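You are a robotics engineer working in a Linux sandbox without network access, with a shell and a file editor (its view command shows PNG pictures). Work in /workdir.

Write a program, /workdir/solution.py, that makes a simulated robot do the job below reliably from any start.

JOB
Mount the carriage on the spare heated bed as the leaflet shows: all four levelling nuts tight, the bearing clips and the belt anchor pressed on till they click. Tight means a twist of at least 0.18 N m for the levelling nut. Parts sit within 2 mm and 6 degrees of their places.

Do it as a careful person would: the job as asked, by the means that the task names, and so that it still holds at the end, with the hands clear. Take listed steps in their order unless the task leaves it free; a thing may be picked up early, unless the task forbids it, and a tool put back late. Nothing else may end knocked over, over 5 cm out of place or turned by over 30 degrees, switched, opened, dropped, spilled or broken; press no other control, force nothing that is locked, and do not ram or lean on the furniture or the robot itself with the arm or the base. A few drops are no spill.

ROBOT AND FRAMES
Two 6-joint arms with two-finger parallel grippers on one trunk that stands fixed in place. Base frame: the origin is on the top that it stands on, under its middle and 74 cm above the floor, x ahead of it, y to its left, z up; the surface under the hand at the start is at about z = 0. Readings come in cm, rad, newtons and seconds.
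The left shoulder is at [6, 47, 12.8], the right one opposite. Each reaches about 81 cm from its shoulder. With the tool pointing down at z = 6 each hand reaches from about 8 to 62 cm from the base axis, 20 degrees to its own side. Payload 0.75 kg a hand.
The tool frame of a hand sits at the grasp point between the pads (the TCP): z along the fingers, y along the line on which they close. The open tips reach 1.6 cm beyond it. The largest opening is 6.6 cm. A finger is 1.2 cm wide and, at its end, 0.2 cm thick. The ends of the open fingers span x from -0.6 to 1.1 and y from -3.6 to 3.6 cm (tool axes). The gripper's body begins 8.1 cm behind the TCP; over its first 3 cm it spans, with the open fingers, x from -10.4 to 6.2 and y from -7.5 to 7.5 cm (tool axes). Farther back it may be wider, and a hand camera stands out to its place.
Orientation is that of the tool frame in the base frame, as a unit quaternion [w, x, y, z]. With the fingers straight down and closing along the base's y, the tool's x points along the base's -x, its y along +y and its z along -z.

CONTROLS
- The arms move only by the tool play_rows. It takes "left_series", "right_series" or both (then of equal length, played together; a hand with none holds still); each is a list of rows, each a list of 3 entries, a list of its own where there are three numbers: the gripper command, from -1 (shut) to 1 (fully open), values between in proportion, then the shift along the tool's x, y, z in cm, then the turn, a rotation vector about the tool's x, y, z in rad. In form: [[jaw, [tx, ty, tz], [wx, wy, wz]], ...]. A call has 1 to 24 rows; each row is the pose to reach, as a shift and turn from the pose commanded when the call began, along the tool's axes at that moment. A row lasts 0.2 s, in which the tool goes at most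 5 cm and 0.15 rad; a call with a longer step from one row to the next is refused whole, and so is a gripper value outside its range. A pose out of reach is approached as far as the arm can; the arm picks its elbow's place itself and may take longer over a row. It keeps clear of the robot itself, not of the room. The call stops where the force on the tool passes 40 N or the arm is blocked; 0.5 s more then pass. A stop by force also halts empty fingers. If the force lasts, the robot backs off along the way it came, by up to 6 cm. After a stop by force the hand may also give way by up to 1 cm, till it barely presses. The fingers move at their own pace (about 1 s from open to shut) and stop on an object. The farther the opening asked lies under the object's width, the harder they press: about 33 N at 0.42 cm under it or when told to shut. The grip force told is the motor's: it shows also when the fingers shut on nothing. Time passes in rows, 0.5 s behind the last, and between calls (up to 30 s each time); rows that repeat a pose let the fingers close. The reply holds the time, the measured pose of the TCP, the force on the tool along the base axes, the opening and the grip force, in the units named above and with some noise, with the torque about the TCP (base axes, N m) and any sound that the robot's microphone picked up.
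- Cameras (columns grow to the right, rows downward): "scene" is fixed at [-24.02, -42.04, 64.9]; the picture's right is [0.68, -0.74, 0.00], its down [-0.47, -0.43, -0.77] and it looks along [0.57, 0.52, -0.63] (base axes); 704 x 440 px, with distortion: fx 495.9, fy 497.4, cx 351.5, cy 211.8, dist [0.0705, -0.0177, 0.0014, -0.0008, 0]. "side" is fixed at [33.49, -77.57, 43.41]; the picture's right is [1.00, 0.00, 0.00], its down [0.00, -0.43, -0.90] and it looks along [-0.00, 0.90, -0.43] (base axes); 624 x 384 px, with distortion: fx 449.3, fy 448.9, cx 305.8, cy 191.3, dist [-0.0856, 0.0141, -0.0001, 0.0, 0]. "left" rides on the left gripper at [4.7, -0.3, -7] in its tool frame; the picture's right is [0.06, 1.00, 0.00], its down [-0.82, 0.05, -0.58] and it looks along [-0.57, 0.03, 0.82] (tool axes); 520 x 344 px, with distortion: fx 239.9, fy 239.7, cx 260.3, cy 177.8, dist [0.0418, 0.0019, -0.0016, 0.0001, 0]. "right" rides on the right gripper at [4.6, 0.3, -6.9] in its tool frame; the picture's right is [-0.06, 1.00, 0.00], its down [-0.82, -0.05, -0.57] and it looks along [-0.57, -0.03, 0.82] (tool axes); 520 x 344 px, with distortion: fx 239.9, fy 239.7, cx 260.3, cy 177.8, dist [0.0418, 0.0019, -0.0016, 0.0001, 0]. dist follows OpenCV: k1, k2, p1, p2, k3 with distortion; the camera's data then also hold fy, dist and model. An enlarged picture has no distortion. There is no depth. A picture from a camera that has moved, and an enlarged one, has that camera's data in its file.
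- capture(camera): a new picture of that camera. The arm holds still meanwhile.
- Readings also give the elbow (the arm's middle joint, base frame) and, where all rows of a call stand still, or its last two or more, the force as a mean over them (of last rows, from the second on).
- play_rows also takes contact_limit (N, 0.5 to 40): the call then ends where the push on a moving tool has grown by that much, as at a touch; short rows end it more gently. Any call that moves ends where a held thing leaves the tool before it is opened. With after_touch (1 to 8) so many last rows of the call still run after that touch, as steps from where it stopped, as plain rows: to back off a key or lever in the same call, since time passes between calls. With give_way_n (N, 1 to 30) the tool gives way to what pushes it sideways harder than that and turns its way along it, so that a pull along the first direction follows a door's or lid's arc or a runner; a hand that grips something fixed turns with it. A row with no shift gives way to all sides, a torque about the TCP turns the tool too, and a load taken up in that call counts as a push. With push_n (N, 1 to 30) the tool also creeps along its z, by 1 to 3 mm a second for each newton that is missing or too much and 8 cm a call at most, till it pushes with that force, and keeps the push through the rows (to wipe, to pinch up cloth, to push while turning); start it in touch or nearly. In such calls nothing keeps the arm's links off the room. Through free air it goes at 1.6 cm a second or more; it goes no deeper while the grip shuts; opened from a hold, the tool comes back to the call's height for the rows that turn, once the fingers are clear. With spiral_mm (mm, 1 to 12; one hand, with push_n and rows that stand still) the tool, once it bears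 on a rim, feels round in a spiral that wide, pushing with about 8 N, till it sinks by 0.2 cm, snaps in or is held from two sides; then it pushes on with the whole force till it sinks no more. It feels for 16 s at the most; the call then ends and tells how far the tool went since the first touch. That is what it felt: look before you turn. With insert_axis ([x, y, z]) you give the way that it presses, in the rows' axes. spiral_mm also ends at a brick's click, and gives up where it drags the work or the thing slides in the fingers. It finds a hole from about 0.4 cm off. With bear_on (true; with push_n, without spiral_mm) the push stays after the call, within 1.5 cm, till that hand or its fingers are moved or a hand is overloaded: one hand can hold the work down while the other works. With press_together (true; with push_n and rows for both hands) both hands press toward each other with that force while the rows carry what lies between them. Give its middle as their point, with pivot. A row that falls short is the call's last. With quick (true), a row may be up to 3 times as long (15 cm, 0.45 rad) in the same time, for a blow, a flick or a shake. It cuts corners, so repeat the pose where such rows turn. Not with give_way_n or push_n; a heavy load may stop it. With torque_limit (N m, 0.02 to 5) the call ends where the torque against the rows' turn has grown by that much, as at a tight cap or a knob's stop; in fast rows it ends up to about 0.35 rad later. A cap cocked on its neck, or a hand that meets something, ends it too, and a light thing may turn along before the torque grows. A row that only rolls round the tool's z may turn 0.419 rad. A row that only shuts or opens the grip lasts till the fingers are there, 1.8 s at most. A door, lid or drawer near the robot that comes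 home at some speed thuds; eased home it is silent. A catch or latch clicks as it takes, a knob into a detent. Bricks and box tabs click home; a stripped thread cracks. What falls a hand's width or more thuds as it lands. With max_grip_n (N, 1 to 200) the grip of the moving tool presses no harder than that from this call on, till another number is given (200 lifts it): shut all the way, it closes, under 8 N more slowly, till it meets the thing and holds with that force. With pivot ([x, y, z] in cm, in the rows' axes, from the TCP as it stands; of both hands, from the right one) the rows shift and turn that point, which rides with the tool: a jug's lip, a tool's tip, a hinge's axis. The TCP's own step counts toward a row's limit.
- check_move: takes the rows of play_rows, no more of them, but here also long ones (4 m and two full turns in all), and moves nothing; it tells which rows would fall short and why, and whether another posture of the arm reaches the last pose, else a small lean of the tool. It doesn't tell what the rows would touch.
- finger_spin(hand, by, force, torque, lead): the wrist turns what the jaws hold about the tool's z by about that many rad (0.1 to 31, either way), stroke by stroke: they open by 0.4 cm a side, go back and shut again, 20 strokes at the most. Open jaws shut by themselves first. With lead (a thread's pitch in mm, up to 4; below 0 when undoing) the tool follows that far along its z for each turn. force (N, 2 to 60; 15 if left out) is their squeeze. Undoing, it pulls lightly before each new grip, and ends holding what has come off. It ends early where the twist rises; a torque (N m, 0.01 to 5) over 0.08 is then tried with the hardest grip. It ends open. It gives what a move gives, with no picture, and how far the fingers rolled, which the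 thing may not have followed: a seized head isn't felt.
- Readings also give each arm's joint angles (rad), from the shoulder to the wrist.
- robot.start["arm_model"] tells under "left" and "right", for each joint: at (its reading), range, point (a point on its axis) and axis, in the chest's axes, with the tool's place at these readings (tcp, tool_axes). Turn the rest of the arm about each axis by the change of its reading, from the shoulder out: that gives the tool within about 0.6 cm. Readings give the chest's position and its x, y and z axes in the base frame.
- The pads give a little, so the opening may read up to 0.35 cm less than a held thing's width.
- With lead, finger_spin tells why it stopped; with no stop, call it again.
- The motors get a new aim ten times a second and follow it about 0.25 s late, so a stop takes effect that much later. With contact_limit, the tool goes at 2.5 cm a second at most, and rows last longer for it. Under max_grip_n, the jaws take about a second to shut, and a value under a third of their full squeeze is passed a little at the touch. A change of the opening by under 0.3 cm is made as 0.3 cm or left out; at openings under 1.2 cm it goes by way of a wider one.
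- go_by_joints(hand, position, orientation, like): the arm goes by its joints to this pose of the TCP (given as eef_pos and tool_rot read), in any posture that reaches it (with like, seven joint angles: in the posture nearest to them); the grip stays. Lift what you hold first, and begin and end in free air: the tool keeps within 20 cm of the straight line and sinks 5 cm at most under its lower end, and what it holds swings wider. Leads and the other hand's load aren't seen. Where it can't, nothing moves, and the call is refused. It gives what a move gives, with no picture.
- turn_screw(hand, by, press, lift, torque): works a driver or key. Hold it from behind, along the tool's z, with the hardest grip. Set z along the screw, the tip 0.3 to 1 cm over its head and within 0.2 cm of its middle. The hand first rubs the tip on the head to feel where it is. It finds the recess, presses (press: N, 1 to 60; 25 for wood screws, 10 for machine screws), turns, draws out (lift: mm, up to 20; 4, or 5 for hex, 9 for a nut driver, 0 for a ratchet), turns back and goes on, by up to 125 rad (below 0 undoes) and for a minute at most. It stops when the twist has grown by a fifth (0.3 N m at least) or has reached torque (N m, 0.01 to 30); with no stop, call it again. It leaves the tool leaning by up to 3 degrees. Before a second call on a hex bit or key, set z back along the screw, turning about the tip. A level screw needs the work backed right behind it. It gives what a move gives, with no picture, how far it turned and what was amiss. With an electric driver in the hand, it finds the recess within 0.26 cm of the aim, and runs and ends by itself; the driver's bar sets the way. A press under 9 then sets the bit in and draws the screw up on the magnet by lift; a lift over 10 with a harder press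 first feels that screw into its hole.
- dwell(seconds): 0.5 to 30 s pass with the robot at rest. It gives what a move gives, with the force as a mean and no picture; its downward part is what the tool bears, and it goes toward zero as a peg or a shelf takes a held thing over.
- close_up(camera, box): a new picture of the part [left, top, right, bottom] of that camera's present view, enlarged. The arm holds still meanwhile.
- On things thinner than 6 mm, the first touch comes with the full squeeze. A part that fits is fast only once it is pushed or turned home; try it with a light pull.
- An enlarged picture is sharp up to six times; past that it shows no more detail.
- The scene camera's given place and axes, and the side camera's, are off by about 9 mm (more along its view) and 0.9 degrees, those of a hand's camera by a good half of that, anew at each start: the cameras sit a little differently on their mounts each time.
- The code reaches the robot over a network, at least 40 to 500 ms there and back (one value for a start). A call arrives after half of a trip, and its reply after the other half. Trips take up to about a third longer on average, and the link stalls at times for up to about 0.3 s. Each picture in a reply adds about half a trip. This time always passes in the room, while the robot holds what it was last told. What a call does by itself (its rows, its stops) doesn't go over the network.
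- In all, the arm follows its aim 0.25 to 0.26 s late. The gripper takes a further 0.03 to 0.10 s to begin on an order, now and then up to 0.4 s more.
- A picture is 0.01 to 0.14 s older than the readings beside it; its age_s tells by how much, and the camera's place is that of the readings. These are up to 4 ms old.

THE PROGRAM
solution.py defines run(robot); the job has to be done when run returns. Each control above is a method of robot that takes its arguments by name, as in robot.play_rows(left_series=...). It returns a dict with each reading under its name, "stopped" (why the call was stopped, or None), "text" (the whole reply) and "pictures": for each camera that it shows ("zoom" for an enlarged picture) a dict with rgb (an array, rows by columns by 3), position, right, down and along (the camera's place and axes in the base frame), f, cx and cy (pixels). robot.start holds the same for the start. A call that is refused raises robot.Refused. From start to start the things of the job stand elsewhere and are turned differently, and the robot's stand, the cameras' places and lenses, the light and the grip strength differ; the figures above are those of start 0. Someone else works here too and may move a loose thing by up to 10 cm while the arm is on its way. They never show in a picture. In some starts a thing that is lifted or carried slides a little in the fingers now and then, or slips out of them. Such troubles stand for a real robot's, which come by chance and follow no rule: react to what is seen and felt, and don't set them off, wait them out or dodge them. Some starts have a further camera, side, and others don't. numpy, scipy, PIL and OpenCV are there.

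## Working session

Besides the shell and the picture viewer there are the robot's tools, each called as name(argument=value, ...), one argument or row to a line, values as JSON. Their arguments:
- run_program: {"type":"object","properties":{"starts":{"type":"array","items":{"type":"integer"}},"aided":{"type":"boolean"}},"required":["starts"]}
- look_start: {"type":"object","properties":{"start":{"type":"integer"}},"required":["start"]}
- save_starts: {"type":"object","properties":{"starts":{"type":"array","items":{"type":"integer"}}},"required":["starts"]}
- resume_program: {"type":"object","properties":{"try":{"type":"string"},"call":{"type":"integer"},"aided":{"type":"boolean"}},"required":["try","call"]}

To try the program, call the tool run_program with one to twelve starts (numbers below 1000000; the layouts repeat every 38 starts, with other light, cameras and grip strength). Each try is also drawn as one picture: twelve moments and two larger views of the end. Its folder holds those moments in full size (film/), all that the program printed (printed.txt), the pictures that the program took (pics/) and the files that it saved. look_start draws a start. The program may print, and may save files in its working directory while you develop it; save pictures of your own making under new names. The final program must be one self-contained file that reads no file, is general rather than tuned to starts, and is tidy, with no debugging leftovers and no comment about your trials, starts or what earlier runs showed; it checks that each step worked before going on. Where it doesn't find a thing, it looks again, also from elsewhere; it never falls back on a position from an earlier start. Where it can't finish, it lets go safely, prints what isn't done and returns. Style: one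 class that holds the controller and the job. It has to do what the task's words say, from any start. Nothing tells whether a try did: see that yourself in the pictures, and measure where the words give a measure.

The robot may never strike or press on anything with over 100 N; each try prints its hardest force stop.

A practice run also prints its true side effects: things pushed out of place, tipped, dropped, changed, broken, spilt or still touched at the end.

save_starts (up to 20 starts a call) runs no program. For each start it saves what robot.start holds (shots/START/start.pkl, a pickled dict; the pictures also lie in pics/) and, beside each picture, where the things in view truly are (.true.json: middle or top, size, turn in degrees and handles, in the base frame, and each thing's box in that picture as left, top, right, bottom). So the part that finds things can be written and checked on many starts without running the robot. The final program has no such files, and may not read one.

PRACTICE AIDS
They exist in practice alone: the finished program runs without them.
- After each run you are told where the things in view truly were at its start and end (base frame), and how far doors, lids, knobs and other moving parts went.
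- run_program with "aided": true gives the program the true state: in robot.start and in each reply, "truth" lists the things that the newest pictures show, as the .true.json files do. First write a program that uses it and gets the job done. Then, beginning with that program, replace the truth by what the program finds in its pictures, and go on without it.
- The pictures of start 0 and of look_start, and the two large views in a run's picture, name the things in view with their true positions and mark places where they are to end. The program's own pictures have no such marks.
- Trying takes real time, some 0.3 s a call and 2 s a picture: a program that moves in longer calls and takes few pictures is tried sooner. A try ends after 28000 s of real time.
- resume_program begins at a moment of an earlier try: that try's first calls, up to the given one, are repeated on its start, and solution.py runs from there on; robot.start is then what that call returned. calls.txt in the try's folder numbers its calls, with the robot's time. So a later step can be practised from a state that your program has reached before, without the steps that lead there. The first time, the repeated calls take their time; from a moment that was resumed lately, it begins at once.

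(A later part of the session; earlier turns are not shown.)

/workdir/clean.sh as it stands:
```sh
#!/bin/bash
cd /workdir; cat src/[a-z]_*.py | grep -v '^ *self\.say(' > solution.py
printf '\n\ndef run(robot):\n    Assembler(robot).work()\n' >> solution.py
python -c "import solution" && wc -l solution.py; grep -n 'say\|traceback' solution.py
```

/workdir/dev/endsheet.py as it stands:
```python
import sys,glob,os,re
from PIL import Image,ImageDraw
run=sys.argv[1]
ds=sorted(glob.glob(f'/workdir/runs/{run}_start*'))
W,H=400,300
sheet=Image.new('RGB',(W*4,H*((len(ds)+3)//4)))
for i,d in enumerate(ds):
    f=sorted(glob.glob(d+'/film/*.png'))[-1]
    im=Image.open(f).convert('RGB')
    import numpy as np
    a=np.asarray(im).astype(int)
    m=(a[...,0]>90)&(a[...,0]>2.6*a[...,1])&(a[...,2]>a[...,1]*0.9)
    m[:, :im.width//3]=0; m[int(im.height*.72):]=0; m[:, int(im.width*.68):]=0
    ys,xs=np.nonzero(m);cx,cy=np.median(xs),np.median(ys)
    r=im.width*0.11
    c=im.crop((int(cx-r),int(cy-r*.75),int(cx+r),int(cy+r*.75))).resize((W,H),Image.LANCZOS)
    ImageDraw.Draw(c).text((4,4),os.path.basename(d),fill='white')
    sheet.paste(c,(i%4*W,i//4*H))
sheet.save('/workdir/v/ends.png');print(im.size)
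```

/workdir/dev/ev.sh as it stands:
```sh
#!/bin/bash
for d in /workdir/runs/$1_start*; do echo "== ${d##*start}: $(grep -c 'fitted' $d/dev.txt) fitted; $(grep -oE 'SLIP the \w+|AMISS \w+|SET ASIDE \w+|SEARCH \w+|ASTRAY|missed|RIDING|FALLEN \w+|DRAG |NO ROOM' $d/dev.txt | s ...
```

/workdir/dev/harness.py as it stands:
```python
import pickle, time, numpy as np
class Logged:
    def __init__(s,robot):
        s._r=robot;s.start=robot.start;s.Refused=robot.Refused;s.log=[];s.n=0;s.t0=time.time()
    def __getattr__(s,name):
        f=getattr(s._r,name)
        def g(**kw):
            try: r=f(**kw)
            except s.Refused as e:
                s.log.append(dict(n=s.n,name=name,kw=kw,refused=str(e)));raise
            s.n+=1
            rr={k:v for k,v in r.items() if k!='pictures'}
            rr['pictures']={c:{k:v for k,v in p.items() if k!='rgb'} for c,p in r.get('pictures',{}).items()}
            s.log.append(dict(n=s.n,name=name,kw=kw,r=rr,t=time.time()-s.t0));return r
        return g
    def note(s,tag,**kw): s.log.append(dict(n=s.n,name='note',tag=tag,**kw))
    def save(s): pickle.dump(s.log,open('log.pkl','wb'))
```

View /workdir/v/ends.png

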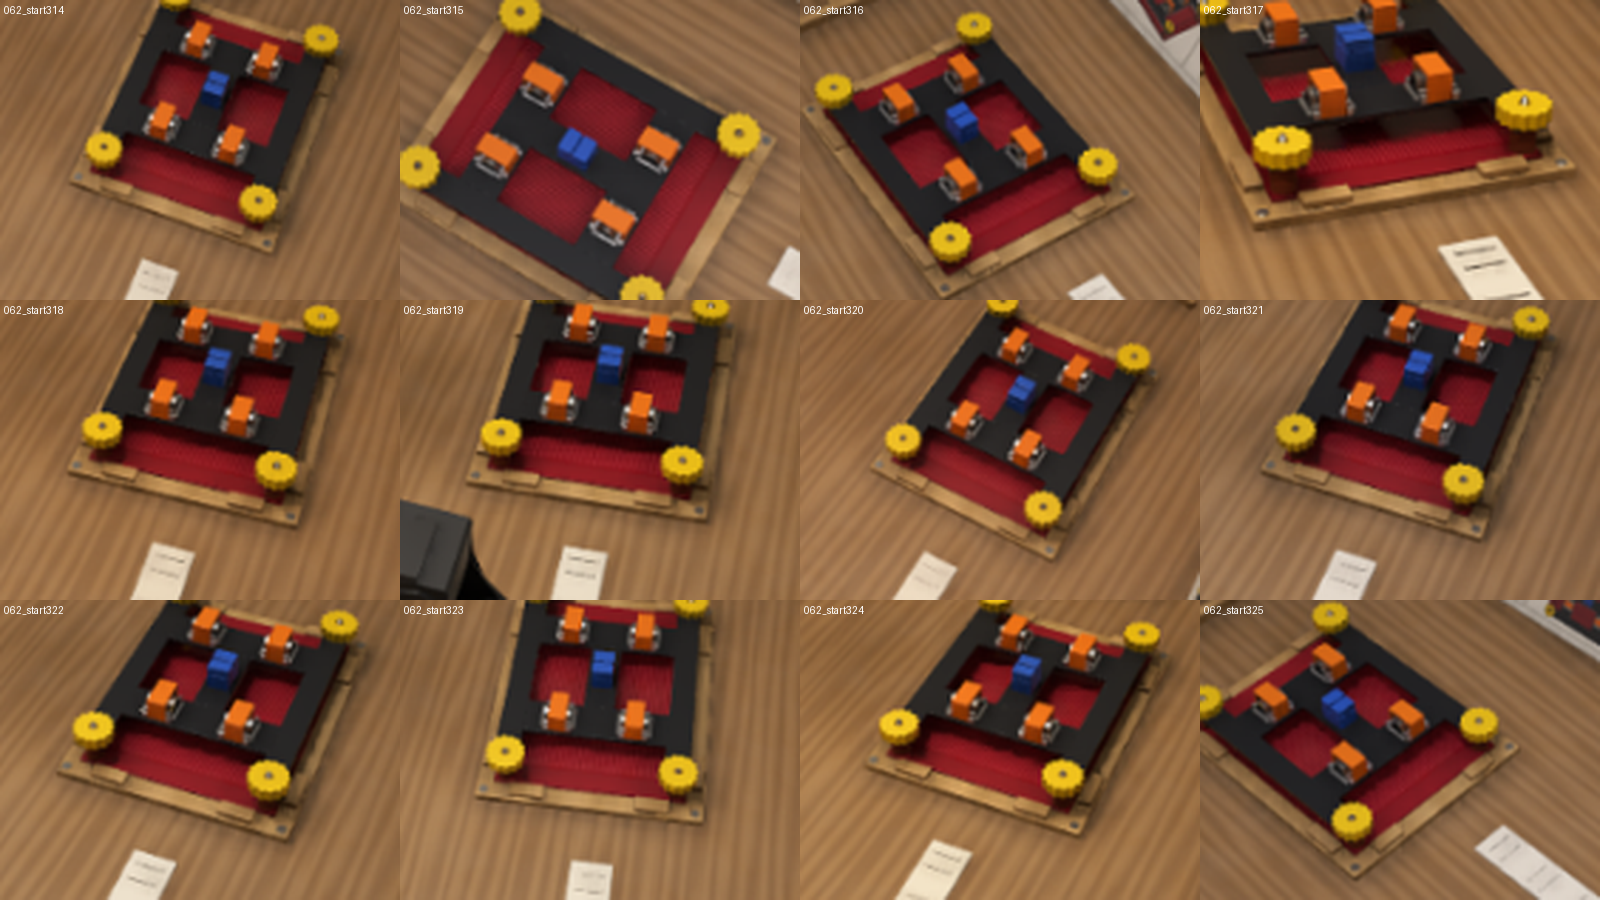

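run_program(
  starts=[326,327,328,329,330,331,332,333,334,335,336,337],
)

```text
start 326: the program ran to its end; ended at 2544 s after 1678 calls; force stops 1, the hardest at 40 N; side effects: none; picture: runs/063_start326/film.png
truly, at the start (base frame, cm): bed carriage middle [32.6, 36.8, 1.9], turned -177.0 degrees; silicone spacer middle [47.6, 5.2, 0.9], turned -112.0 degrees; linear bearing middle [51.2, 10.0, 0.7], turned -87.0 degrees; silicone spacer middle [20.2, 10.1, 0.9], turned 174.0 degrees; linear bearing middle [13.6, 1.6, 0.7], turned -168.0 degrees; silicone spacer middle [37.1, -31.9, 0.9], turned 88.0 degrees; linear bearing middle [24.9, -11.8, 0.7], turned -103.0 degrees; silicone spacer middle [53.7, -20.1, 0.9], turned 75.0 degrees; linear bearing middle [50.7, 0.9, 0.7], turned 152.0 degrees; levelling nut middle [20.1, -23.8, 0.5], turned -8.0 degrees; levelling nut middle [30.1, -27.2, 0.5], turned -94.0 degrees; levelling nut middle [42.3, -19.7, 0.5], turned 179.0 degrees; levelling nut middle [29.4, -18.8, 0.5], turned 101.0 degrees; bearing clip middle [43.8, -9.0, 1.0], turned -6.0 degrees; bearing clip middle [67.1, -16.9, 1.0], turned 178.0 degrees; bearing clip middle [31.5, -32.7, 1.0], turned 14.0 degrees
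truly, at the end (base frame, cm): bed carriage middle [34.7, 8.0, 3.5], turned 90.0 degrees; silicone spacer middle [27.3, 17.9, 2.0], turned -112.0 degrees; linear bearing middle [31.3, 13.3, 4.0], turned 89.0 degrees; silicone spacer middle [42.3, -2.1, 2.0], turned -161.0 degrees; linear bearing middle [38.1, 2.8, 4.0], turned -91.0 degrees; silicone spacer middle [42.2, 18.0, 2.0], turned 97.0 degrees; linear bearing middle [31.3, 2.8, 4.0], turned -90.0 degrees; silicone spacer middle [27.3, -2.0, 2.0], turned 102.0 degrees; linear bearing middle [38.1, 13.2, 4.0], turned 90.0 degrees; levelling nut middle [42.2, 18.0, 3.8], turned -101.0 degrees; levelling nut middle [27.2, -2.0, 3.8], turned -88.0 degrees; levelling nut middle [27.2, 18.0, 3.8], turned -168.0 degrees; levelling nut middle [42.2, -2.0, 3.8], turned 87.0 degrees; bearing clip middle [38.1, 2.8, 4.3], turned -90.0 degrees; bearing clip middle [38.1, 13.2, 4.3], turned -90.0 degrees; bearing clip middle [31.3, 13.2, 4.3], turned 90.0 degrees
press None stops 1, the hardest at 40 N

start 327: the program ran to its end; ended at 2985 s after 1708 calls; force stops 1, the hardest at 40 N; side effects: none; picture: runs/063_start327/film.png
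truly, at the start (base frame, cm): bed carriage middle [43.3, 42.1, 1.7], turned 97.0 degrees; silicone spacer middle [27.7, 23.4, 0.9], turned 27.0 degrees; linear bearing middle [23.7, 13.7, 0.7], turned 16.0 degrees; silicone spacer middle [55.0, -0.1, 0.9], turned 11.0 degrees; linear bearing middle [44.1, -30.5, 0.7], turned -62.0 degrees; silicone spacer middle [29.8, -21.0, 0.9], turned -101.0 degrees; linear bearing middle [16.1, 6.7, 0.7], turned 26.0 degrees; silicone spacer middle [20.3, -20.5, 0.9], turned 31.0 degrees; linear bearing middle [47.4, -14.8, 0.7], turned 59.0 degrees; levelling nut middle [53.0, -19.5, 0.5], turned -70.0 degrees; levelling nut middle [49.1, 13.5, 0.5], turned 94.0 degrees; levelling nut middle [49.5, -8.2, 0.5], turned 139.0 degrees; levelling nut middle [25.7, -11.1, 0.5], turned 178.0 degrees; bearing clip middle [42.3, -22.5, 1.0], turned 1.0 degrees; bearing clip middle [19.7, -24.5, 1.0], turned 20.0 degrees; bearing clip middle [47.3, -20.4, 1.0], turned 83.0 degrees
truly, at the end (base frame, cm): bed carriage middle [34.8, 8.1, 3.5], turned 90.0 degrees; silicone spacer middle [27.2, 18.1, 2.0], turned 29.0 degrees; linear bearing middle [38.2, 13.3, 4.0], turned 90.0 degrees; silicone spacer middle [42.2, 18.0, 2.0], turned -7.0 degrees; linear bearing middle [31.4, 2.8, 4.0], turned 90.0 degrees; silicone spacer middle [27.3, -2.0, 2.0], turned -99.0 degrees; linear bearing middle [38.2, 2.9, 4.0], turned -90.0 degrees; silicone spacer middle [42.3, -2.0, 2.0], turned 68.0 degrees; linear bearing middle [31.4, 13.3, 4.0], turned 90.0 degrees; levelling nut middle [42.3, 18.0, 3.8], turned -123.0 degrees; levelling nut middle [27.3, 18.0, 3.8], turned 48.0 degrees; levelling nut middle [42.2, -2.0, 3.8], turned 126.0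 degrees; levelling nut middle [27.2, -2.0, 3.8], turned 153.0 degrees; bearing clip middle [38.2, 13.3, 4.3], turned -90.0 degrees; bearing clip middle [31.4, 2.9, 4.3], turned -90.0 degrees; bearing clip middle [38.2, 2.9, 4.3], turned 90.0 degrees
press None stops 1, the hardest at 40 N

start 328: the program ran to its end; ended at 2490 s after 1632 calls; force stops 0; side effects: none; picture: runs/063_start328/film.png
truly, at the start (base frame, cm): bed carriage middle [33.2, 36.3, 1.8], turned -82.0 degrees; silicone spacer middle [45.5, -6.3, 0.9], turned 44.0 degrees; linear bearing middle [10.1, -5.9, 0.7], turned 12.0 degrees; silicone spacer middle [20.0, -36.7, 0.9], turned 151.0 degrees; linear bearing middle [48.5, -10.7, 0.7], turned 72.0 degrees; silicone spacer middle [15.1, 5.0, 0.9], turned -147.0 degrees; linear bearing middle [16.8, -2.6, 0.7], turned 53.0 degrees; silicone spacer middle [41.6, -27.0, 0.9], turned 49.0 degrees; linear bearing middle [19.9, -9.1, 0.7], turned -36.0 degrees; levelling nut middle [62.7, -25.8, 0.5], turned -1.0 degrees; levelling nut middle [46.9, -19.9, 0.5], turned -113.0 degrees; levelling nut middle [46.8, -27.3, 0.5], turned -66.0 degrees; levelling nut middle [19.4, -17.7, 0.5], turned 119.0 degrees; bearing clip middle [49.5, 2.3, 1.0], turned 8.0 degrees; bearing clip middle [47.6, 18.3, 1.0], turned -169.0 degrees; bearing clip middle [60.4, -30.5, 1.0], turned 150.0 degrees
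truly, at the end (base frame, cm): bed carriage middle [34.7, 8.0, 3.5], turned -90.0 degrees; silicone spacer middle [42.2, 17.9, 2.0], turned -8.0 degrees; linear bearing middle [31.3, 13.3, 4.0], turned -90.0 degrees; silicone spacer middle [27.2, -2.1, 2.0], turned 173.0 degrees; linear bearing middle [38.1, 13.3, 4.0], turned 90.0 degrees; silicone spacer middle [27.3, 18.0, 2.0], turned -160.0 degrees; linear bearing middle [38.1, 2.8, 4.0], turned -90.0 degrees; silicone spacer middle [42.2, -2.1, 2.0], turned 114.0 degrees; linear bearing middle [31.3, 2.8, 4.0], turned -90.0 degrees; levelling nut middle [42.2, 18.0, 3.8], turned 119.0 degrees; levelling nut middle [27.2, -2.0, 3.8], turned -153.0 degrees; levelling nut middle [42.2, -2.0, 3.8], turned -34.0 degrees; levelling nut middle [27.2, 18.0, 3.8], turned -45.0 degrees; bearing clip middle [38.1, 13.2, 4.3], turned -90.0 degrees; bearing clip middle [31.3, 2.8, 4.3], turned -90.0 degrees; bearing clip middle [31.3, 13.2, 4.3], turned 90.0 degrees
press None stops None

start 329: the program ran to its end; ended at 3230 s after 1833 calls; force stops 1, the hardest at 40 N; side effects: none; picture: runs/063_start329/film.png
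truly, at the start (base frame, cm): bed carriage middle [29.8, 36.0, 1.7], turned 41.0 degrees; silicone spacer middle [51.5, -11.6, 0.9], turned -169.0 degrees; linear bearing middle [15.9, -12.2, 0.7], turned -88.0 degrees; silicone spacer middle [31.4, -30.4, 0.9], turned -53.0 degrees; linear bearing middle [48.6, -26.6, 0.7], turned -70.0 degrees; silicone spacer middle [48.3, 5.5, 0.9], turned 93.0 degrees; linear bearing middle [36.4, -22.2, 1.1], turned -87.0 degrees; silicone spacer middle [35.3, -31.0, 0.9], turned -62.0 degrees; linear bearing middle [19.1, 0.2, 0.7], turned -65.0 degrees; levelling nut middle [27.9, -15.8, 0.5], turned 95.0 degrees; levelling nut middle [18.2, -24.5, 0.5], turned -49.0 degrees; levelling nut middle [24.6, -21.7, 0.5], turned -91.0 degrees; levelling nut middle [55.0, -24.0, 0.5], turned 35.0 degrees; bearing clip middle [53.5, 3.4, 1.0], turned 31.0 degrees; bearing clip middle [21.4, -7.7, 1.0], turned 33.0 degrees; bearing clip middle [48.6, -4.7, 1.0], turned 31.0 degrees
truly, at the end (base frame, cm): bed carriage middle [34.7, 8.1, 3.5], turned -90.0 degrees; silicone spacer middle [42.3, 18.0, 2.0], turned 177.0 degrees; linear bearing middle [31.2, 13.3, 4.0], turned -90.0 degrees; silicone spacer middle [27.3, -2.0, 2.0], turned -15.0 degrees; linear bearing middle [38.0, 13.3, 4.0], turned -90.0 degrees; silicone spacer middle [27.2, 18.1, 2.0], turned 99.0 degrees; linear bearing middle [31.2, 3.0, 4.0], turned -90.0 degrees; silicone spacer middle [42.2, -2.0, 2.0], turned -2.0 degrees; linear bearing middle [38.0, 2.9, 4.0], turned 90.0 degrees; levelling nut middle [27.2, -2.0, 3.8], turned 52.0 degrees; levelling nut middle [42.2, -2.0, 3.8], turned -77.0 degrees; levelling nut middle [42.2, 18.0, 3.8], turned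 -159.0 degrees; levelling nut middle [27.2, 18.0, 3.8], turned 60.0 degrees; bearing clip middle [31.3, 2.9, 4.3], turned -90.0 degrees; bearing clip middle [38.1, 13.3, 4.3], turned -90.0 degrees; bearing clip middle [31.3, 13.3, 4.3], turned 90.0 degrees
press None stops 1, the hardest at 40 N

start 330: the program ran to its end; ended at 2773 s after 1598 calls; force stops 1, the hardest at 40 N; side effects: none; picture: runs/063_start330/film.png
truly, at the start (base frame, cm): bed carriage middle [26.4, 35.7, 1.6], turned -23.0 degrees; silicone spacer middle [29.1, -31.7, 0.9], turned -117.0 degrees; linear bearing middle [58.8, -20.1, 0.7], turned -83.0 degrees; silicone spacer middle [51.0, -18.3, 0.9], turned -8.0 degrees; linear bearing middle [54.3, 7.3, 0.7], turned 70.0 degrees; silicone spacer middle [28.6, -15.4, 0.9], turned -12.0 degrees; linear bearing middle [14.5, -10.3, 0.7], turned 112.0 degrees; silicone spacer middle [50.8, -9.7, 0.9], turned -154.0 degrees; linear bearing middle [24.9, -28.2, 0.7], turned -133.0 degrees; levelling nut middle [17.4, 2.4, 0.5], turned -145.0 degrees; levelling nut middle [24.0, -22.6, 0.5], turned -18.0 degrees; levelling nut middle [56.9, -11.8, 0.5], turned 16.0 degrees; levelling nut middle [20.3, -12.3, 0.5], turned 71.0 degrees; bearing clip middle [14.5, 14.7, 1.0], turned 96.0 degrees; bearing clip middle [52.4, -4.2, 1.0], turned -30.0 degrees; bearing clip middle [43.6, -28.8, 1.0], turned -92.0 degrees
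truly, at the end (base frame, cm): bed carriage middle [34.8, 8.0, 3.5], turned -90.0 degrees; silicone spacer middle [42.2, 18.0, 2.0], turned -106.0 degrees; linear bearing middle [31.3, 2.8, 4.0], turned 90.0 degrees; silicone spacer middle [27.3, -2.0, 2.0], turned 31.0 degrees; linear bearing middle [38.1, 13.2, 4.0], turned 90.0 degrees; silicone spacer middle [27.2, 18.0, 2.0], turned 70.0 degrees; linear bearing middle [31.3, 13.3, 4.0], turned 90.0 degrees; silicone spacer middle [42.3, -2.0, 2.0], turned -113.0 degrees; linear bearing middle [38.1, 2.8, 4.0], turned 90.0 degrees; levelling nut middle [42.2, -2.0, 3.8], turned 172.0 degrees; levelling nut middle [27.2, -2.0, 3.8], turned -50.0 degrees; levelling nut middle [42.2, 18.0, 3.8], turned -16.0 degrees; levelling nut middle [27.2, 18.0, 3.8], turned 69.0 degrees; bearing clip middle [38.2, 2.8, 4.3], turned -90.0 degrees; bearing clip middle [38.2, 13.2, 4.3], turned -90.0 degrees; bearing clip middle [31.4, 13.2, 4.3], turned 90.0 degrees
press None stops 1, the hardest at 40 N

start 331: the program ran to its end; ended at 2460 s after 1572 calls; force stops 0; side effects: none; picture: runs/063_start331/film.png
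truly, at the start (base frame, cm): bed carriage middle [38.9, 36.0, 1.9], turned 86.0 degrees; silicone spacer middle [14.6, -22.4, 0.9], turned 178.0 degrees; linear bearing middle [19.8, 13.0, 0.7], turned 47.0 degrees; silicone spacer middle [57.5, -16.5, 0.9], turned -154.0 degrees; linear bearing middle [23.6, -26.9, 0.7], turned -87.0 degrees; silicone spacer middle [21.1, 3.6, 0.9], turned 142.0 degrees; linear bearing middle [41.2, -20.2, 0.7], turned -106.0 degrees; silicone spacer middle [42.7, -13.5, 0.9], turned 94.0 degrees; linear bearing middle [13.1, 3.4, 0.7], turned 2.0 degrees; levelling nut middle [12.3, 8.3, 0.5], turned -18.0 degrees; levelling nut middle [55.6, -11.5, 0.5], turned 127.0 degrees; levelling nut middle [30.9, -24.1, 0.5], turned 73.0 degrees; levelling nut middle [49.8, -7.1, 0.5], turned 85.0 degrees; bearing clip middle [20.2, -19.2, 1.0], turned -172.0 degrees; bearing clip middle [37.1, -32.4, 1.0], turned -30.0 degrees; bearing clip middle [58.8, -20.9, 1.0], turned 94.0 degrees
truly, at the end (base frame, cm): bed carriage middle [34.8, 8.1, 3.5], turned 90.0 degrees; silicone spacer middle [27.3, -1.9, 2.0], turned 172.0 degrees; linear bearing middle [38.1, 3.0, 4.0], turned -90.0 degrees; silicone spacer middle [42.3, 18.1, 2.0], turned -143.0 degrees; linear bearing middle [38.2, 13.4, 4.0], turned -90.0 degrees; silicone spacer middle [42.3, -1.9, 2.0], turned 143.0 degrees; linear bearing middle [31.3, 2.9, 4.0], turned -90.0 degrees; silicone spacer middle [27.3, 18.1, 2.0], turned 143.0 degrees; linear bearing middle [31.3, 13.4, 4.0], turned -90.0 degrees; levelling nut middle [27.3, 18.1, 3.8], turned -19.0 degrees; levelling nut middle [42.3, 18.1, 3.8], turned 64.0 degrees; levelling nut middle [42.3, -1.9, 3.8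], turned 72.0 degrees; levelling nut middle [27.3, -1.9, 3.8], turned 54.0 degrees; bearing clip middle [31.4, 2.9, 4.3], turned 90.0 degrees; bearing clip middle [31.4, 13.3, 4.3], turned 90.0 degrees; bearing clip middle [38.2, 13.3, 4.3], turned 90.0 degrees
press None stops None

start 332: the program ran to its end; ended at 2675 s after 1426 calls; force stops 0; side effects: none; picture: runs/063_start332/film.png
truly, at the start (base frame, cm): bed carriage middle [26.8, 42.1, 1.9], turned -117.0 degrees; silicone spacer middle [37.1, -27.3, 0.9], turned -59.0 degrees; linear bearing middle [44.1, 16.6, 0.7], turned 81.0 degrees; silicone spacer middle [14.9, -0.7, 0.9], turned 40.0 degrees; linear bearing middle [48.1, 3.5, 0.7], turned -91.0 degrees; silicone spacer middle [11.9, 17.3, 0.9], turned -33.0 degrees; linear bearing middle [26.0, -27.0, 0.7], turned 58.0 degrees; silicone spacer middle [6.4, 5.6, 0.9], turned -139.0 degrees; linear bearing middle [44.8, -1.5, 0.7], turned -151.0 degrees; levelling nut middle [44.4, -24.7, 0.5], turned -167.0 degrees; levelling nut middle [6.6, -11.4, 0.5], turned 72.0 degrees; levelling nut middle [45.3, -8.4, 0.5], turned 95.0 degrees; levelling nut middle [36.9, -5.8, 0.5], turned -40.0 degrees; bearing clip middle [43.5, 6.8, 1.0], turned 113.0 degrees; bearing clip middle [11.5, 5.8, 1.0], turned 52.0 degrees; bearing clip middle [55.1, -14.9, 1.0], turned -46.0 degrees
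truly, at the end (base frame, cm): bed carriage middle [29.7, 13.1, 3.5], turned 90.0 degrees; silicone spacer middle [37.3, 3.0, 2.0], turned -13.0 degrees; linear bearing middle [33.0, 7.9, 4.0], turned -90.0 degrees; silicone spacer middle [22.3, 23.1, 2.0], turned 54.0 degrees; linear bearing middle [26.2, 7.9, 4.0], turned 90.0 degrees; silicone spacer middle [22.3, 3.1, 2.0], turned 69.0 degrees; linear bearing middle [26.3, 18.3, 4.0], turned 89.0 degrees; linear bearing middle [33.1, 18.3, 4.0], turned -90.0 degrees; levelling nut middle [37.2, 3.1, 3.8], turned -150.0 degrees; levelling nut middle [22.2, 23.1, 3.8], turned 40.0 degrees; levelling nut middle [22.2, 3.1, 3.8], turned 75.0 degrees; levelling nut middle [37.2, 23.1, 3.8], turned -129.0 degrees; bearing clip middle [26.3, 18.3, 4.3], turned 90.0 degrees; bearing clip middle [33.1, 7.9, 4.3], turned -90.0 degrees; bearing clip middle [33.1, 18.3, 4.3], turned -90.0 degrees; bearing clip middle [26.3, 7.9, 4.3], turned 90.0 degrees
press None stops None

start 333: the program ran to its end; ended at 2620 s after 1518 calls; force stops 0; side effects: none; picture: runs/063_start333/film.png
truly, at the start (base frame, cm): bed carriage middle [30.4, 49.6, 1.9], turned 128.0 degrees; silicone spacer middle [25.3, -9.7, 0.9], turned -164.0 degrees; linear bearing middle [12.9, -5.6, 0.7], turned -131.0 degrees; silicone spacer middle [19.0, 12.5, 0.9], turned 117.0 degrees; linear bearing middle [55.5, -13.3, 0.7], turned -62.0 degrees; silicone spacer middle [51.8, -1.4, 0.9], turned -125.0 degrees; linear bearing middle [8.4, 0.8, 0.7], turned -75.0 degrees; silicone spacer middle [46.8, 11.1, 0.9], turned 85.0 degrees; linear bearing middle [46.8, -19.5, 0.7], turned -149.0 degrees; levelling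 nut middle [19.6, -9.5, 0.5], turned -90.0 degrees; levelling nut middle [19.9, 6.8, 0.5], turned 172.0 degrees; levelling nut middle [51.4, 15.7, 0.5], turned 161.0 degrees; levelling nut middle [50.5, 4.8, 0.5], turned -114.0 degrees; bearing clip middle [62.4, -10.5, 1.0], turned 48.0 degrees; bearing clip middle [45.9, -7.5, 1.0], turned 66.0 degrees; bearing clip middle [26.2, -0.1, 1.0], turned 102.0 degrees
truly, at the end (base frame, cm): bed carriage middle [34.7, 18.1, 3.5], turned 90.0 degrees; silicone spacer middle [27.3, 8.0, 2.0], turned -136.0 degrees; linear bearing middle [38.1, 12.9, 4.0], turned 90.0 degrees; silicone spacer middle [42.3, 8.1, 2.0], turned -52.0 degrees; linear bearing middle [31.3, 12.9, 4.0], turned 90.0 degrees; silicone spacer middle [42.2, 28.0, 2.0], turned 10.0 degrees; linear bearing middle [38.1, 23.3, 4.0], turned -90.0 degrees; silicone spacer middle [27.3, 28.0, 2.0], turned 28.0 degrees; linear bearing middle [31.3, 23.3, 4.0], turned -90.0 degrees; levelling nut middle [27.3, 8.0, 3.8], turned -126.0 degrees; levelling nut middle [42.3, 8.0, 3.8], turned -38.0 degrees; levelling nut middle [27.2, 28.0, 3.8], turned -140.0 degrees; levelling nut middle [42.2, 28.0, 3.8], turned 123.0 degrees; bearing clip middle [38.1, 23.3, 4.3], turned -90.0 degrees; bearing clip middle [31.3, 12.9, 4.3], turned -90.0 degrees; bearing clip middle [38.1, 12.9, 4.3], turned -90.0 degrees
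press None stops None

start 334: the program ran to its end; ended at 2807 s after 1440 calls; force stops 0; side effects: none; picture: runs/063_start334/film.png
truly, at the start (base frame, cm): bed carriage middle [34.6, 50.3, 1.8], turned -34.0 degrees; silicone spacer middle [12.6, -0.6, 0.9], turned -17.0 degrees; linear bearing middle [57.2, -5.2, 0.7], turned 19.0 degrees; silicone spacer middle [36.3, -7.7, 0.9], turned -144.0 degrees; linear bearing middle [39.1, -0.2, 0.7], turned 32.0 degrees; silicone spacer middle [21.8, -0.7, 0.9], turned 83.0 degrees; linear bearing middle [4.1, -8.9, 0.7], turned 144.0 degrees; silicone spacer middle [45.1, -19.4, 0.9], turned -47.0 degrees; linear bearing middle [14.2, -16.2, 0.7], turned -158.0 degrees; levelling nut middle [9.4, 13.7, 0.5], turned 159.0 degrees; levelling nut middle [44.5, -2.1, 0.5], turned 47.0 degrees; levelling nut middle [43.6, 29.7, 0.5], turned 97.0 degrees; levelling nut middle [37.0, -16.8, 0.5], turned -123.0 degrees; bearing clip middle [16.5, 20.3, 1.0], turned 34.0 degrees; bearing clip middle [46.9, 8.9, 1.0], turned 108.0 degrees; bearing clip middle [54.3, -13.8, 1.0], turned -84.0 degrees
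truly, at the end (base frame, cm): bed carriage middle [29.7, 18.1, 3.5], turned -90.0 degrees; silicone spacer middle [22.3, 28.0, 2.0], turned -23.0 degrees; linear bearing middle [33.0, 23.3, 4.0], turned 90.0 degrees; silicone spacer middle [37.2, 28.1, 2.0], turned 171.0 degrees; linear bearing middle [33.0, 13.0, 4.0], turned -90.0 degrees; silicone spacer middle [37.3, 8.0, 2.0], turned -98.0 degrees; linear bearing middle [26.2, 13.0, 4.0], turned 90.0 degrees; silicone spacer middle [22.2, 8.0, 2.0], turned 8.0 degrees; linear bearing middle [26.2, 23.4, 4.0], turned -90.0 degrees; levelling nut middle [22.2, 28.1, 3.8], turned 165.0 degrees; levelling nut middle [37.2, 28.1, 3.8], turned -60.0 degrees; levelling nut middle [37.2, 8.1, 3.8], turned -161.0 degrees; levelling nut middle [22.2, 8.1, 3.8], turned -130.0 degrees; bearing clip middle [33.1, 12.9, 4.3], turned -90.0 degrees; bearing clip middle [26.3, 23.3, 4.3], turned -90.0 degrees; bearing clip middle [33.1, 23.3, 4.3], turned -90.0 degrees
press None stops None

start 335: the program ran to its end; ended at 2702 s after 1700 calls; force stops 0; side effects: none; picture: runs/063_start335/film.png
truly, at the start (base frame, cm): bed carriage middle [31.6, 41.3, 1.8], turned -141.0 degrees; silicone spacer middle [27.9, -31.8, 0.9], turned 103.0 degrees; linear bearing middle [48.6, 5.2, 0.7], turned -73.0 degrees; silicone spacer middle [4.2, -16.2, 0.9], turned -32.0 degrees; linear bearing middle [43.4, -7.6, 0.7], turned -47.0 degrees; silicone spacer middle [57.6, -23.1, 0.9], turned -150.0 degrees; linear bearing middle [45.9, -22.6, 0.7], turned -38.0 degrees; silicone spacer middle [18.7, -22.6, 0.9], turned 8.0 degrees; linear bearing middle [35.0, -32.9, 0.7], turned -92.0 degrees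; levelling nut middle [53.1, 19.3, 0.5], turned -89.0 degrees; levelling nut middle [45.0, -15.4, 0.5], turned -125.0 degrees; levelling nut middle [28.6, -26.2, 0.5], turned -33.0 degrees; levelling nut middle [17.6, -9.8, 0.5], turned -82.0 degrees; bearing clip middle [33.2, -6.3, 1.0], turned -112.0 degrees; bearing clip middle [53.8, -10.5, 1.0], turned 133.0 degrees; bearing clip middle [29.9, -16.9, 1.0], turned 136.0 degrees
truly, at the end (base frame, cm): bed carriage middle [34.8, 8.1, 3.5], turned 90.0 degrees; silicone spacer middle [27.2, -2.0, 2.0], turned 129.0 degrees; linear bearing middle [38.2, 3.0, 4.0], turned -90.0 degrees; silicone spacer middle [27.2, 18.1, 2.0], turned 23.0 degrees; linear bearing middle [31.4, 2.9, 4.0], turned -90.0 degrees; silicone spacer middle [42.2, 18.1, 2.0], turned -144.0 degrees; linear bearing middle [31.4, 13.4, 4.0], turned 90.0 degrees; silicone spacer middle [42.2, -1.9, 2.0], turned 7.0 degrees; linear bearing middle [38.2, 13.3, 4.0], turned -90.0 degrees; levelling nut middle [27.2, 18.1, 3.8], turned -67.0 degrees; levelling nut middle [42.2, 18.1, 3.8], turned -169.0 degrees; levelling nut middle [42.2, -1.9, 3.8], turned -46.0 degrees; levelling nut middle [27.2, -1.9, 3.8], turned -133.0 degrees; bearing clip middle [31.4, 2.9, 4.3], turned -90.0 degrees; bearing clip middle [38.2, 13.3, 4.3], turned 90.0 degrees; bearing clip middle [38.2, 2.9, 4.3], turned 90.0 degrees
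press None stops None

start 336: the program ran to its end; ended at 2289 s after 1488 calls; force stops 0; side effects: none; picture: runs/063_start336/film.png
truly, at the start (base frame, cm): bed carriage middle [31.0, 40.6, 1.8], turned -84.0 degrees; silicone spacer middle [41.9, -29.3, 0.9], turned -96.0 degrees; linear bearing middle [51.4, 16.0, 0.7], turned -76.0 degrees; silicone spacer middle [51.3, -2.1, 0.9], turned -71.0 degrees; linear bearing middle [14.5, -9.8, 0.7], turned -138.0 degrees; silicone spacer middle [29.4, -14.4, 0.9], turned -95.0 degrees; linear bearing middle [24.0, -7.2, 0.7], turned -2.0 degrees; silicone spacer middle [43.7, -23.2, 0.9], turned 60.0 degrees; linear bearing middle [41.0, -7.8, 0.7], turned -19.0 degrees; levelling nut middle [48.1, -7.0, 0.5], turned 56.0 degrees; levelling nut middle [11.5, -18.4, 0.5], turned -5.0 degrees; levelling nut middle [60.4, -23.2, 0.5], turned 76.0 degrees; levelling nut middle [19.7, -21.1, 0.5], turned -173.0 degrees; bearing clip middle [49.8, 7.3, 1.0], turned 121.0 degrees; bearing clip middle [21.0, -2.1, 1.0], turned -169.0 degrees; bearing clip middle [9.1, -1.0, 1.0], turned -74.0 degrees
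truly, at the end (base frame, cm): bed carriage middle [34.7, 8.1, 3.5], turned -90.0 degrees; linear bearing middle [38.1, 13.3, 4.0], turned -90.0 degrees; silicone spacer middle [42.2, 18.0, 2.0], turned -97.0 degrees; linear bearing middle [38.0, 3.0, 4.0], turned 90.0 degrees; silicone spacer middle [27.2, 18.0, 2.0], turned -81.0 degrees; linear bearing middle [31.2, 13.4, 4.0], turned 90.0 degrees; linear bearing middle [31.3, 2.9, 4.0], turned 90.0 degrees; levelling nut middle [27.2, -1.9, 3.8], turned 36.0 degrees; levelling nut middle [27.2, 18.1, 3.8], turned -6.0 degrees; levelling nut middle [42.2, 18.1, 3.8], turned 65.0 degrees; levelling nut middle [42.2, -1.9, 3.8], turned 166.0 degrees; bearing clip middle [38.1, 13.3, 4.3], turned -90.0 degrees; bearing clip middle [31.3, 13.3, 4.3], turned -90.0 degrees; bearing clip middle [31.3, 2.9, 4.3], turned -90.0 degrees; bearing clip middle [38.1, 2.9, 4.3], turned -90.0 degrees; belt anchor middle [34.7, 8.1, 4.4], turned -90.0 degrees
press None stops None

start 337: the program ran to its end; ended at 2786 s after 1634 calls; force stops 1, the hardest at 40 N; side effects: none; picture: runs/063_start337/film.png
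truly, at the start (base frame, cm): bed carriage middle [31.4, 39.3, 1.8], turned 88.0 degrees; silicone spacer middle [31.5, -28.8, 0.9], turned 15.0 degrees; linear bearing middle [25.6, -24.9, 0.7], turned 38.0 degrees; silicone spacer middle [44.3, -13.6, 0.9], turned 177.0 degrees; linear bearing middle [20.1, -21.0, 0.7], turned -43.0 degrees; silicone spacer middle [21.7, 5.2, 0.9], turned -92.0 degrees; linear bearing middle [15.5, -1.0, 0.7], turned -134.0 degrees; silicone spacer middle [43.8, -8.6, 0.9], turned -12.0 degrees; linear bearing middle [11.8, -29.0, 0.7], turned 137.0 degrees; levelling nut middle [52.4, -14.4, 0.5], turned 66.0 degrees; levelling nut middle [50.9, -5.3, 0.5], turned 9.0 degrees; levelling nut middle [51.4, 2.1, 0.5], turned -32.0 degrees; levelling nut middle [47.9, 21.9, 0.5], turned -84.0 degrees; bearing clip middle [48.8, 14.5, 1.0], turned 162.0 degrees; bearing clip middle [48.4, 7.9, 1.0], turned 31.0 degrees; bearing clip middle [20.4, -26.6, 1.0], turned 107.0 degrees
truly, at the end (base frame, cm): bed carriage middle [34.7, 8.1, 3.5], turned -90.0 degrees; silicone spacer middle [42.3, -1.9, 2.0], turned 53.0 degrees; linear bearing middle [31.3, 13.4, 4.0], turned 90.0 degrees; silicone spacer middle [42.2, 18.1, 2.0], turned 127.0 degrees; linear bearing middle [38.1, 13.4, 4.0], turned -90.0 degrees; silicone spacer middle [27.3, 18.1, 2.0], turned -82.0 degrees; linear bearing middle [38.1, 3.0, 4.0], turned 90.0 degrees; silicone spacer middle [27.3, -2.0, 2.0], turned -7.0 degrees; linear bearing middle [31.3, 2.9, 4.0], turned 90.0 degrees; levelling nut middle [42.3, -1.9, 3.8], turned 69.0 degrees; levelling nut middle [27.3, -1.9, 3.8], turned -24.0 degrees; levelling nut middle [42.3, 18.1, 3.8], turned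 -135.0 degrees; levelling nut middle [27.3, 18.1, 3.8], turned -176.0 degrees; bearing clip middle [38.1, 2.9, 4.3], turned 90.0 degrees; bearing clip middle [31.3, 2.9, 4.3], turned -90.0 degrees; bearing clip middle [31.3, 13.3, 4.3], turned -90.0 degrees
press None stops 1, the hardest at 40 N
```

```bash
cd /workdir; dev/ev.sh 063; grep -l "Not done" runs/063_*/printed.txt; python dev/endsheet.py 063; for s in 326 327 329 330 337; do echo "-- $s"; grep -n -i -B2 -A2 'stop' runs/063_start$s/dev.txt | cut -c1-170 | head -12; done
```

```text
== 326: 18 fitted; 
== 327: 18 fitted;  1 SLIP the nut 
== 328: 18 fitted; 
== 329: 18 fitted;  1 AMISS bearing 1 SEARCH clip 1 SET ASIDE bearing 
== 330: 18 fitted;  1 SEARCH clip 1 SLIP the carriage 
== 331: 18 fitted; 
== 332: 18 fitted;  1 ASTRAY 
== 333: 18 fitted; 
== 334: 18 fitted;  1 ASTRAY 
== 335: 18 fitted; 
== 336: 18 fitted; 
== 337: 18 fitted; 
(640, 400)
-- 326
17-[105 200s]   feel 0.18 0.08 [42.71 -2.04] [1.5, 2.8, 3.1]
18-[106 201s]   feel 0.02 0.15 [42.65 -2.06] [-0.3, 0.5, 2.0]
19:[106 201s] stop 3.00 [0. 0.] [-0.42  0.1  -2.97]
20-[111 207s] sight spacer 0.99/73 [-0.06  0.07  0.04 -0.2  -0.23 -0.05]
21-[111 207s] misfit spacer 0.97/96 [-0.    0.04 -0.04  0.1  -0.24  0.05]
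--
37-[142 251s]   feel 0.38 0.12 [27.78 17.95] [0.3, 1.0, 2.3]
38-[143 252s]   feel 0.02 0.00 [27.77 17.98] [-1.1, 0.8, 1.6]
39:[143 252s] stop 3.00 [0. 0.] [-0.44 -0.05 -2.97]
40-[148 259s] sight spacer 1.00/74 [-0.1  -0.06  0.07 -0.04  0.08  0.27]
41-[148 259s] misfit spacer 0.88/15 [-0.02 -0.05  0.01 -0.16  0.14  0.13]
--
-- 327
5-[86 189s]   feel 0.06 0.14 [ 20.58 -20.44] [-0.7, -1.3, 1.6]
6-[87 190s]   feel -0.11 0.08 [ 20.55 -20.49] [-1.6, -2.2, 1.0]
7:[89 193s] NOTE play_rows {'stopped': 'stopped in row 1 (right hand): the force on the tool passed its limit at 40 N (the readings are from after the stop); the commande
8-[90 194s] picked spacer [ 20.62 -20.5    0.15] [0.44 0.   2.23] 1.4 right (-10, 0) [0. 0. 0.] [-0.06  0.06 -0.04]
9-[96 205s] held 0.59
--
23-[109 223s]   feel 0.82 0.76 [42.79 -2.16] [-5.7, -6.4, 9.0]
24-[110 224s]   feel 0.81 1.00 [42.8  -2.14] [1.1, 1.0, 15.7]
25:[110 224s] stop 3.79 [0. 0.] [-0.79 -0.15 -3.7 ]
26-[113 227s] held 0.67
27-[113 227s] gauge 0.84/84 [ 0.02 -0.09  0.01 -0.03 -0.03 -0.03] [0.52 0.02 2.24] [5.48 9.25]
--
-- 329
6-[87 196s]   feel 0.11 0.22 [ 36.13 -30.86] [-1.2, 0.1, 2.4]
7-[88 197s]   feel -0.17 0.09 [ 36.03 -30.92] [-2.0, -0.4, 1.6]
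8:[90 200s] NOTE play_rows {'stopped': 'stopped in row 2 (right hand): the force on the tool passed its limit at 40 N (the readings are from after the stop); the commande
9-[91 201s] picked spacer [ 35.98 -30.91   0.09] [0.42 0.   2.15] 1.31 right (-10, 0) [0. 0. 0.] [ 0.04 -0.01 -0.12]
10-[97 212s] held 0.77
--
22-[108 227s]   feel 0.43 0.22 [42.89 -1.93] [1.4, 1.8, 3.4]
23-[109 229s]   feel -0.03 0.00 [42.8  -1.98] [-5.5, -5.0, 0.3]
24:[109 229s] stop 2.95 [0. 0.] [-0.34  0.06 -2.93]
25-[114 236s] sight spacer 0.95/70 [-0.13  0.02  0.06 -0.01 -0.28 -0.  ]
26-[114 236s] misfit spacer 1.00/100 [-0.02  0.02 -0.05  0.25 -0.43  0.1 ]
--
-- 330
16-[100 204s]   feel 0.06 0.04 [42.76 -2.45] [0.6, -1.7, 0.8]
17-[101 205s]   feel -0.07 0.02 [42.77 -2.47] [-2.9, -3.8, 0.3]
18:[101 205s] stop 2.91 [0. 0.] [-0.47  0.03 -2.87]
19-[106 212s] sight spacer 0.96/67 [-0.12  0.04 -0.01 -0.32 -0.27 -0.08]
20-[106 212s] misfit spacer 0.91/106 [-0.03 -0.02 -0.06 -0.11 -0.29  0.05]
--
45-[168 312s]   feel 0.23 0.10 [28.04 17.8 ] [-0.4, 0.4, 2.6]
46-[169 313s]   feel -0.09 0.03 [27.99 17.86] [-0.2, 1.0, 1.3]
47:[169 313s] stop 2.89 [0. 0.] [ 0.17  0.03 -2.89]
48-[174 320s] sight spacer 0.92/66 [ 0.07  0.1  -0.01 -0.02  0.02  0.08]
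49-[174 320s] misfit spacer 0.00/0 [ 0.07  0.1  -0.01 -0.02  0.02  0.08]
--
-- 337
20-[105 214s]   feel 0.39 0.00 [43.53 -2.4 ] [1.4, 0.8, 2.8]
21-[106 215s]   feel -0.04 0.00 [43.47 -2.42] [-3.7, -4.2, -0.1]
22:[106 215s] stop 2.94 [0. 0.] [-0.5   0.05 -2.9 ]
23-[111 222s] sight spacer 0.92/66 [-0.06 -0.03  0.03  0.02 -0.26 -0.22]
24-[111 222s] misfit spacer 0.98/95 [-0.   -0.04 -0.01  0.18 -0.22 -0.03]
--
44-[144 273s]   feel 0.08 0.18 [28.59 17.61] [-0.4, 0.0, 2.5]
45-[145 274s]   feel -0.06 0.17 [28.58 17.63] [-0.9, 1.4, 1.9]
46:[145 274s] stop 2.92 [0. 0.] [ 0.16  0.01 -2.92]
47-[150 281s] sight spacer 0.96/66 [ 0.04  0.11  0.03 -0.67 -0.14 -0.02]
48-[150 281s] misfit spacer 0.00/0 [ 0.04  0.11  0.03 -0.67 -0.14 -0.02]
--
```

View /workdir/v/ends.png

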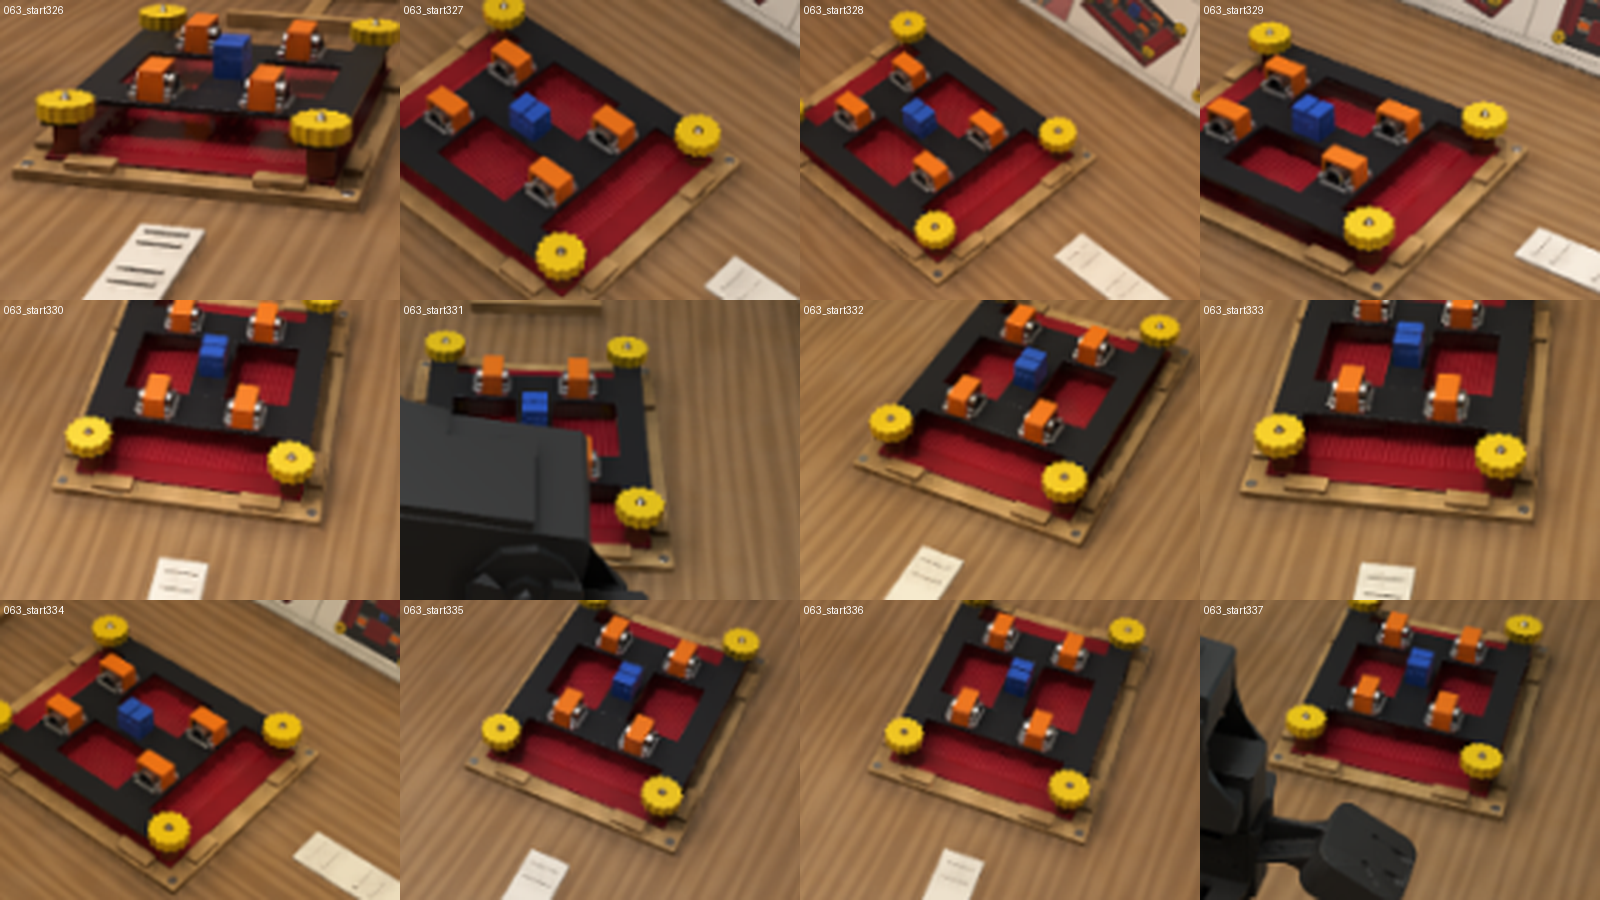

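```bash
cd /workdir; for d in 062_start322 063_start332 063_start336; do echo "-- $d"; grep -E 'misfit spacer|fitted spacer' runs/$d/dev.txt | cut -c1-110; done; for f in runs/06[23]_*/dev.txt; do grep -A1 'passed its limit' $f | grep -v NOTE | cut -c1-70 | sed "s|^|${f:5:12} |"; done; grep -h -i 'tight' runs/063_start336/dev.txt | tail -6 | cut -c1-140; ./clean.sh; diff solution_clean_a.py solution.py; awk 'length>120' solution.py | wc -l; grep -n 'open(\|truth\|pickle\|imwrite' solution.py; cp solution.py solution_clean_b.py; cp -r src src_063; head -22 solution.py
```

```text
-- 062_start322
[111 243s] misfit spacer 0.98/111 [ 0.02 -0.01 -0.05  0.19 -0.3  -0.04]
[111 243s] == fitted spacer
[146 303s] misfit spacer 0.00/0 [-0.    0.04 -0.05 -0.2   0.08  0.05]
[146 303s] == fitted spacer
[182 365s] misfit spacer 0.00/0 [ 0.07  0.11 -0.   -0.05 -0.24 -0.  ]
[182 365s] == fitted spacer
[252 490s] misfit spacer 0.00/0 [ 0.06  0.11  0.   -0.13  0.41  0.06]
[252 490s] == fitted spacer
-- 063_start332
[115 251s] misfit spacer 0.97/108 [-0.04 -0.   -0.02  0.3  -0.28 -0.15]
[115 251s] == fitted spacer
[166 343s] misfit spacer 0.00/0 [ 0.01  0.02  0.03 -0.09 -0.09  0.03]
[166 343s] == fitted spacer
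[205 407s] misfit spacer 0.00/0 [ 0.1  -0.   -0.    0.15  0.02 -0.02]
[205 407s] == fitted spacer
[246 477s] misfit spacer 0.97/114 [-0.01  0.04  0.    0.04  0.31 -0.22]
[246 477s] == fitted spacer
-- 063_start336
[113 206s] misfit spacer 0.97/105 [ 0.01  0.05 -0.01 -0.15  0.01  0.11]
[113 206s] == fitted spacer
[147 258s] misfit spacer 0.95/121 [-0.07 -0.02 -0.02 -0.24  0.18 -0.01]
[147 258s] == fitted spacer
[180 302s] misfit spacer 0.00/0 [ 0.14  0.06  0.04 -0.02  0.1   0.02]
[180 302s] == fitted spacer
[243 393s] misfit spacer 0.00/0 [-0.08  0.04  0.04  0.06  0.27 -0.09]
[243 393s] == fitted spacer
062_start324 [192 345s] picked spacer [ 18.46 -21.71   0.12] [0.35 0.   2.2 ] 1.3 r
063_start326 [167 288s] picked spacer [ 54.14 -20.04   0.02] [0.3  0.   2.12] 1.32 
063_start327 [90 194s] picked spacer [ 20.62 -20.5    0.15] [0.44 0.   2.23] 1.4 ri
063_start329 [91 201s] picked spacer [ 35.98 -30.91   0.09] [0.42 0.   2.15] 1.31 r
063_start330 [1454 2516s] press 31 [31.97  2.46  3.28] [-1.1, -0.9, -1.0] True
063_start337 [1303 2225s] press 31 [39.35  2.53  3.23] [-1.0, 2.0, -3.8] True
[519 776s] tighten [-0.    0.04  0.02  0.04  0.03  0.03  0.04  0.02  0.06  0.05] 0.07 0.010000000000000009 3.2 0.4367637481890738
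[585 865s] tighten [0.12 0.16 0.25 0.3  0.33] 0.35 0.030999999999999694 3.28 0.22599258554610735
[713 1090s] tighten [0.14 0.17 0.27 0.25 0.32] 0.41 0.0259999999999998 3.2 0.5937856350153079
[842 1304s] tighten [0.06 0.09 0.17 0.19 0.31 0.31 0.34] 0.41 0.02799999999999958 3.22 0.3059478282658037
[1007 1586s] tighten [0.05 0.09 0.12 0.19 0.28 0.33] 0.39 0.028999999999999693 3.2 0.3722123737730665
2040 solution.py
1306,1307c1306,1312
<         """Maps the table and lists the loose parts anew."""
<         self.parts = self.loose("carriage")
---
>         """Maps the table and lists the loose parts anew, but for those that the pictures don't show well."""
>         def shown(part):
>             return any(shows(view, project(view, part.pose, level_grid(np.array([-2.5, 0, 2.5])))).all()
>                        for view in views if length(part.pose[:3, 3] - view.pose[:3, 3]) < 40)
> 
>         self.parts = [part for part in self.parts
>                       if part.rest is CARRIAGE or self.on_table(part.pose[:3, 3]) and not shown(part)]
0
"""Mounts the carriage set on the spare heated bed, in the order of the leaflet.

Lengths are in cm, angles in rad, and poses are 4 x 4 matrices. Both arms first calibrate
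themselves on the bed. Every part is then found, gripped and guided home by fitting its
outline in the pictures of the hand cameras.
"""
import re
from itertools import product
from types import SimpleNamespace as Record

import cv2
import numpy as np
from scipy.optimize import least_squares
from scipy.spatial.transform import Rotation

# ---------------------------------------------------------------------------------- poses

X, Y, Z = 0, 1, 2
DEG = np.pi / 180
CORNERS = [(-1, -1), (1, 1), (-1, 1), (1, -1)]
```

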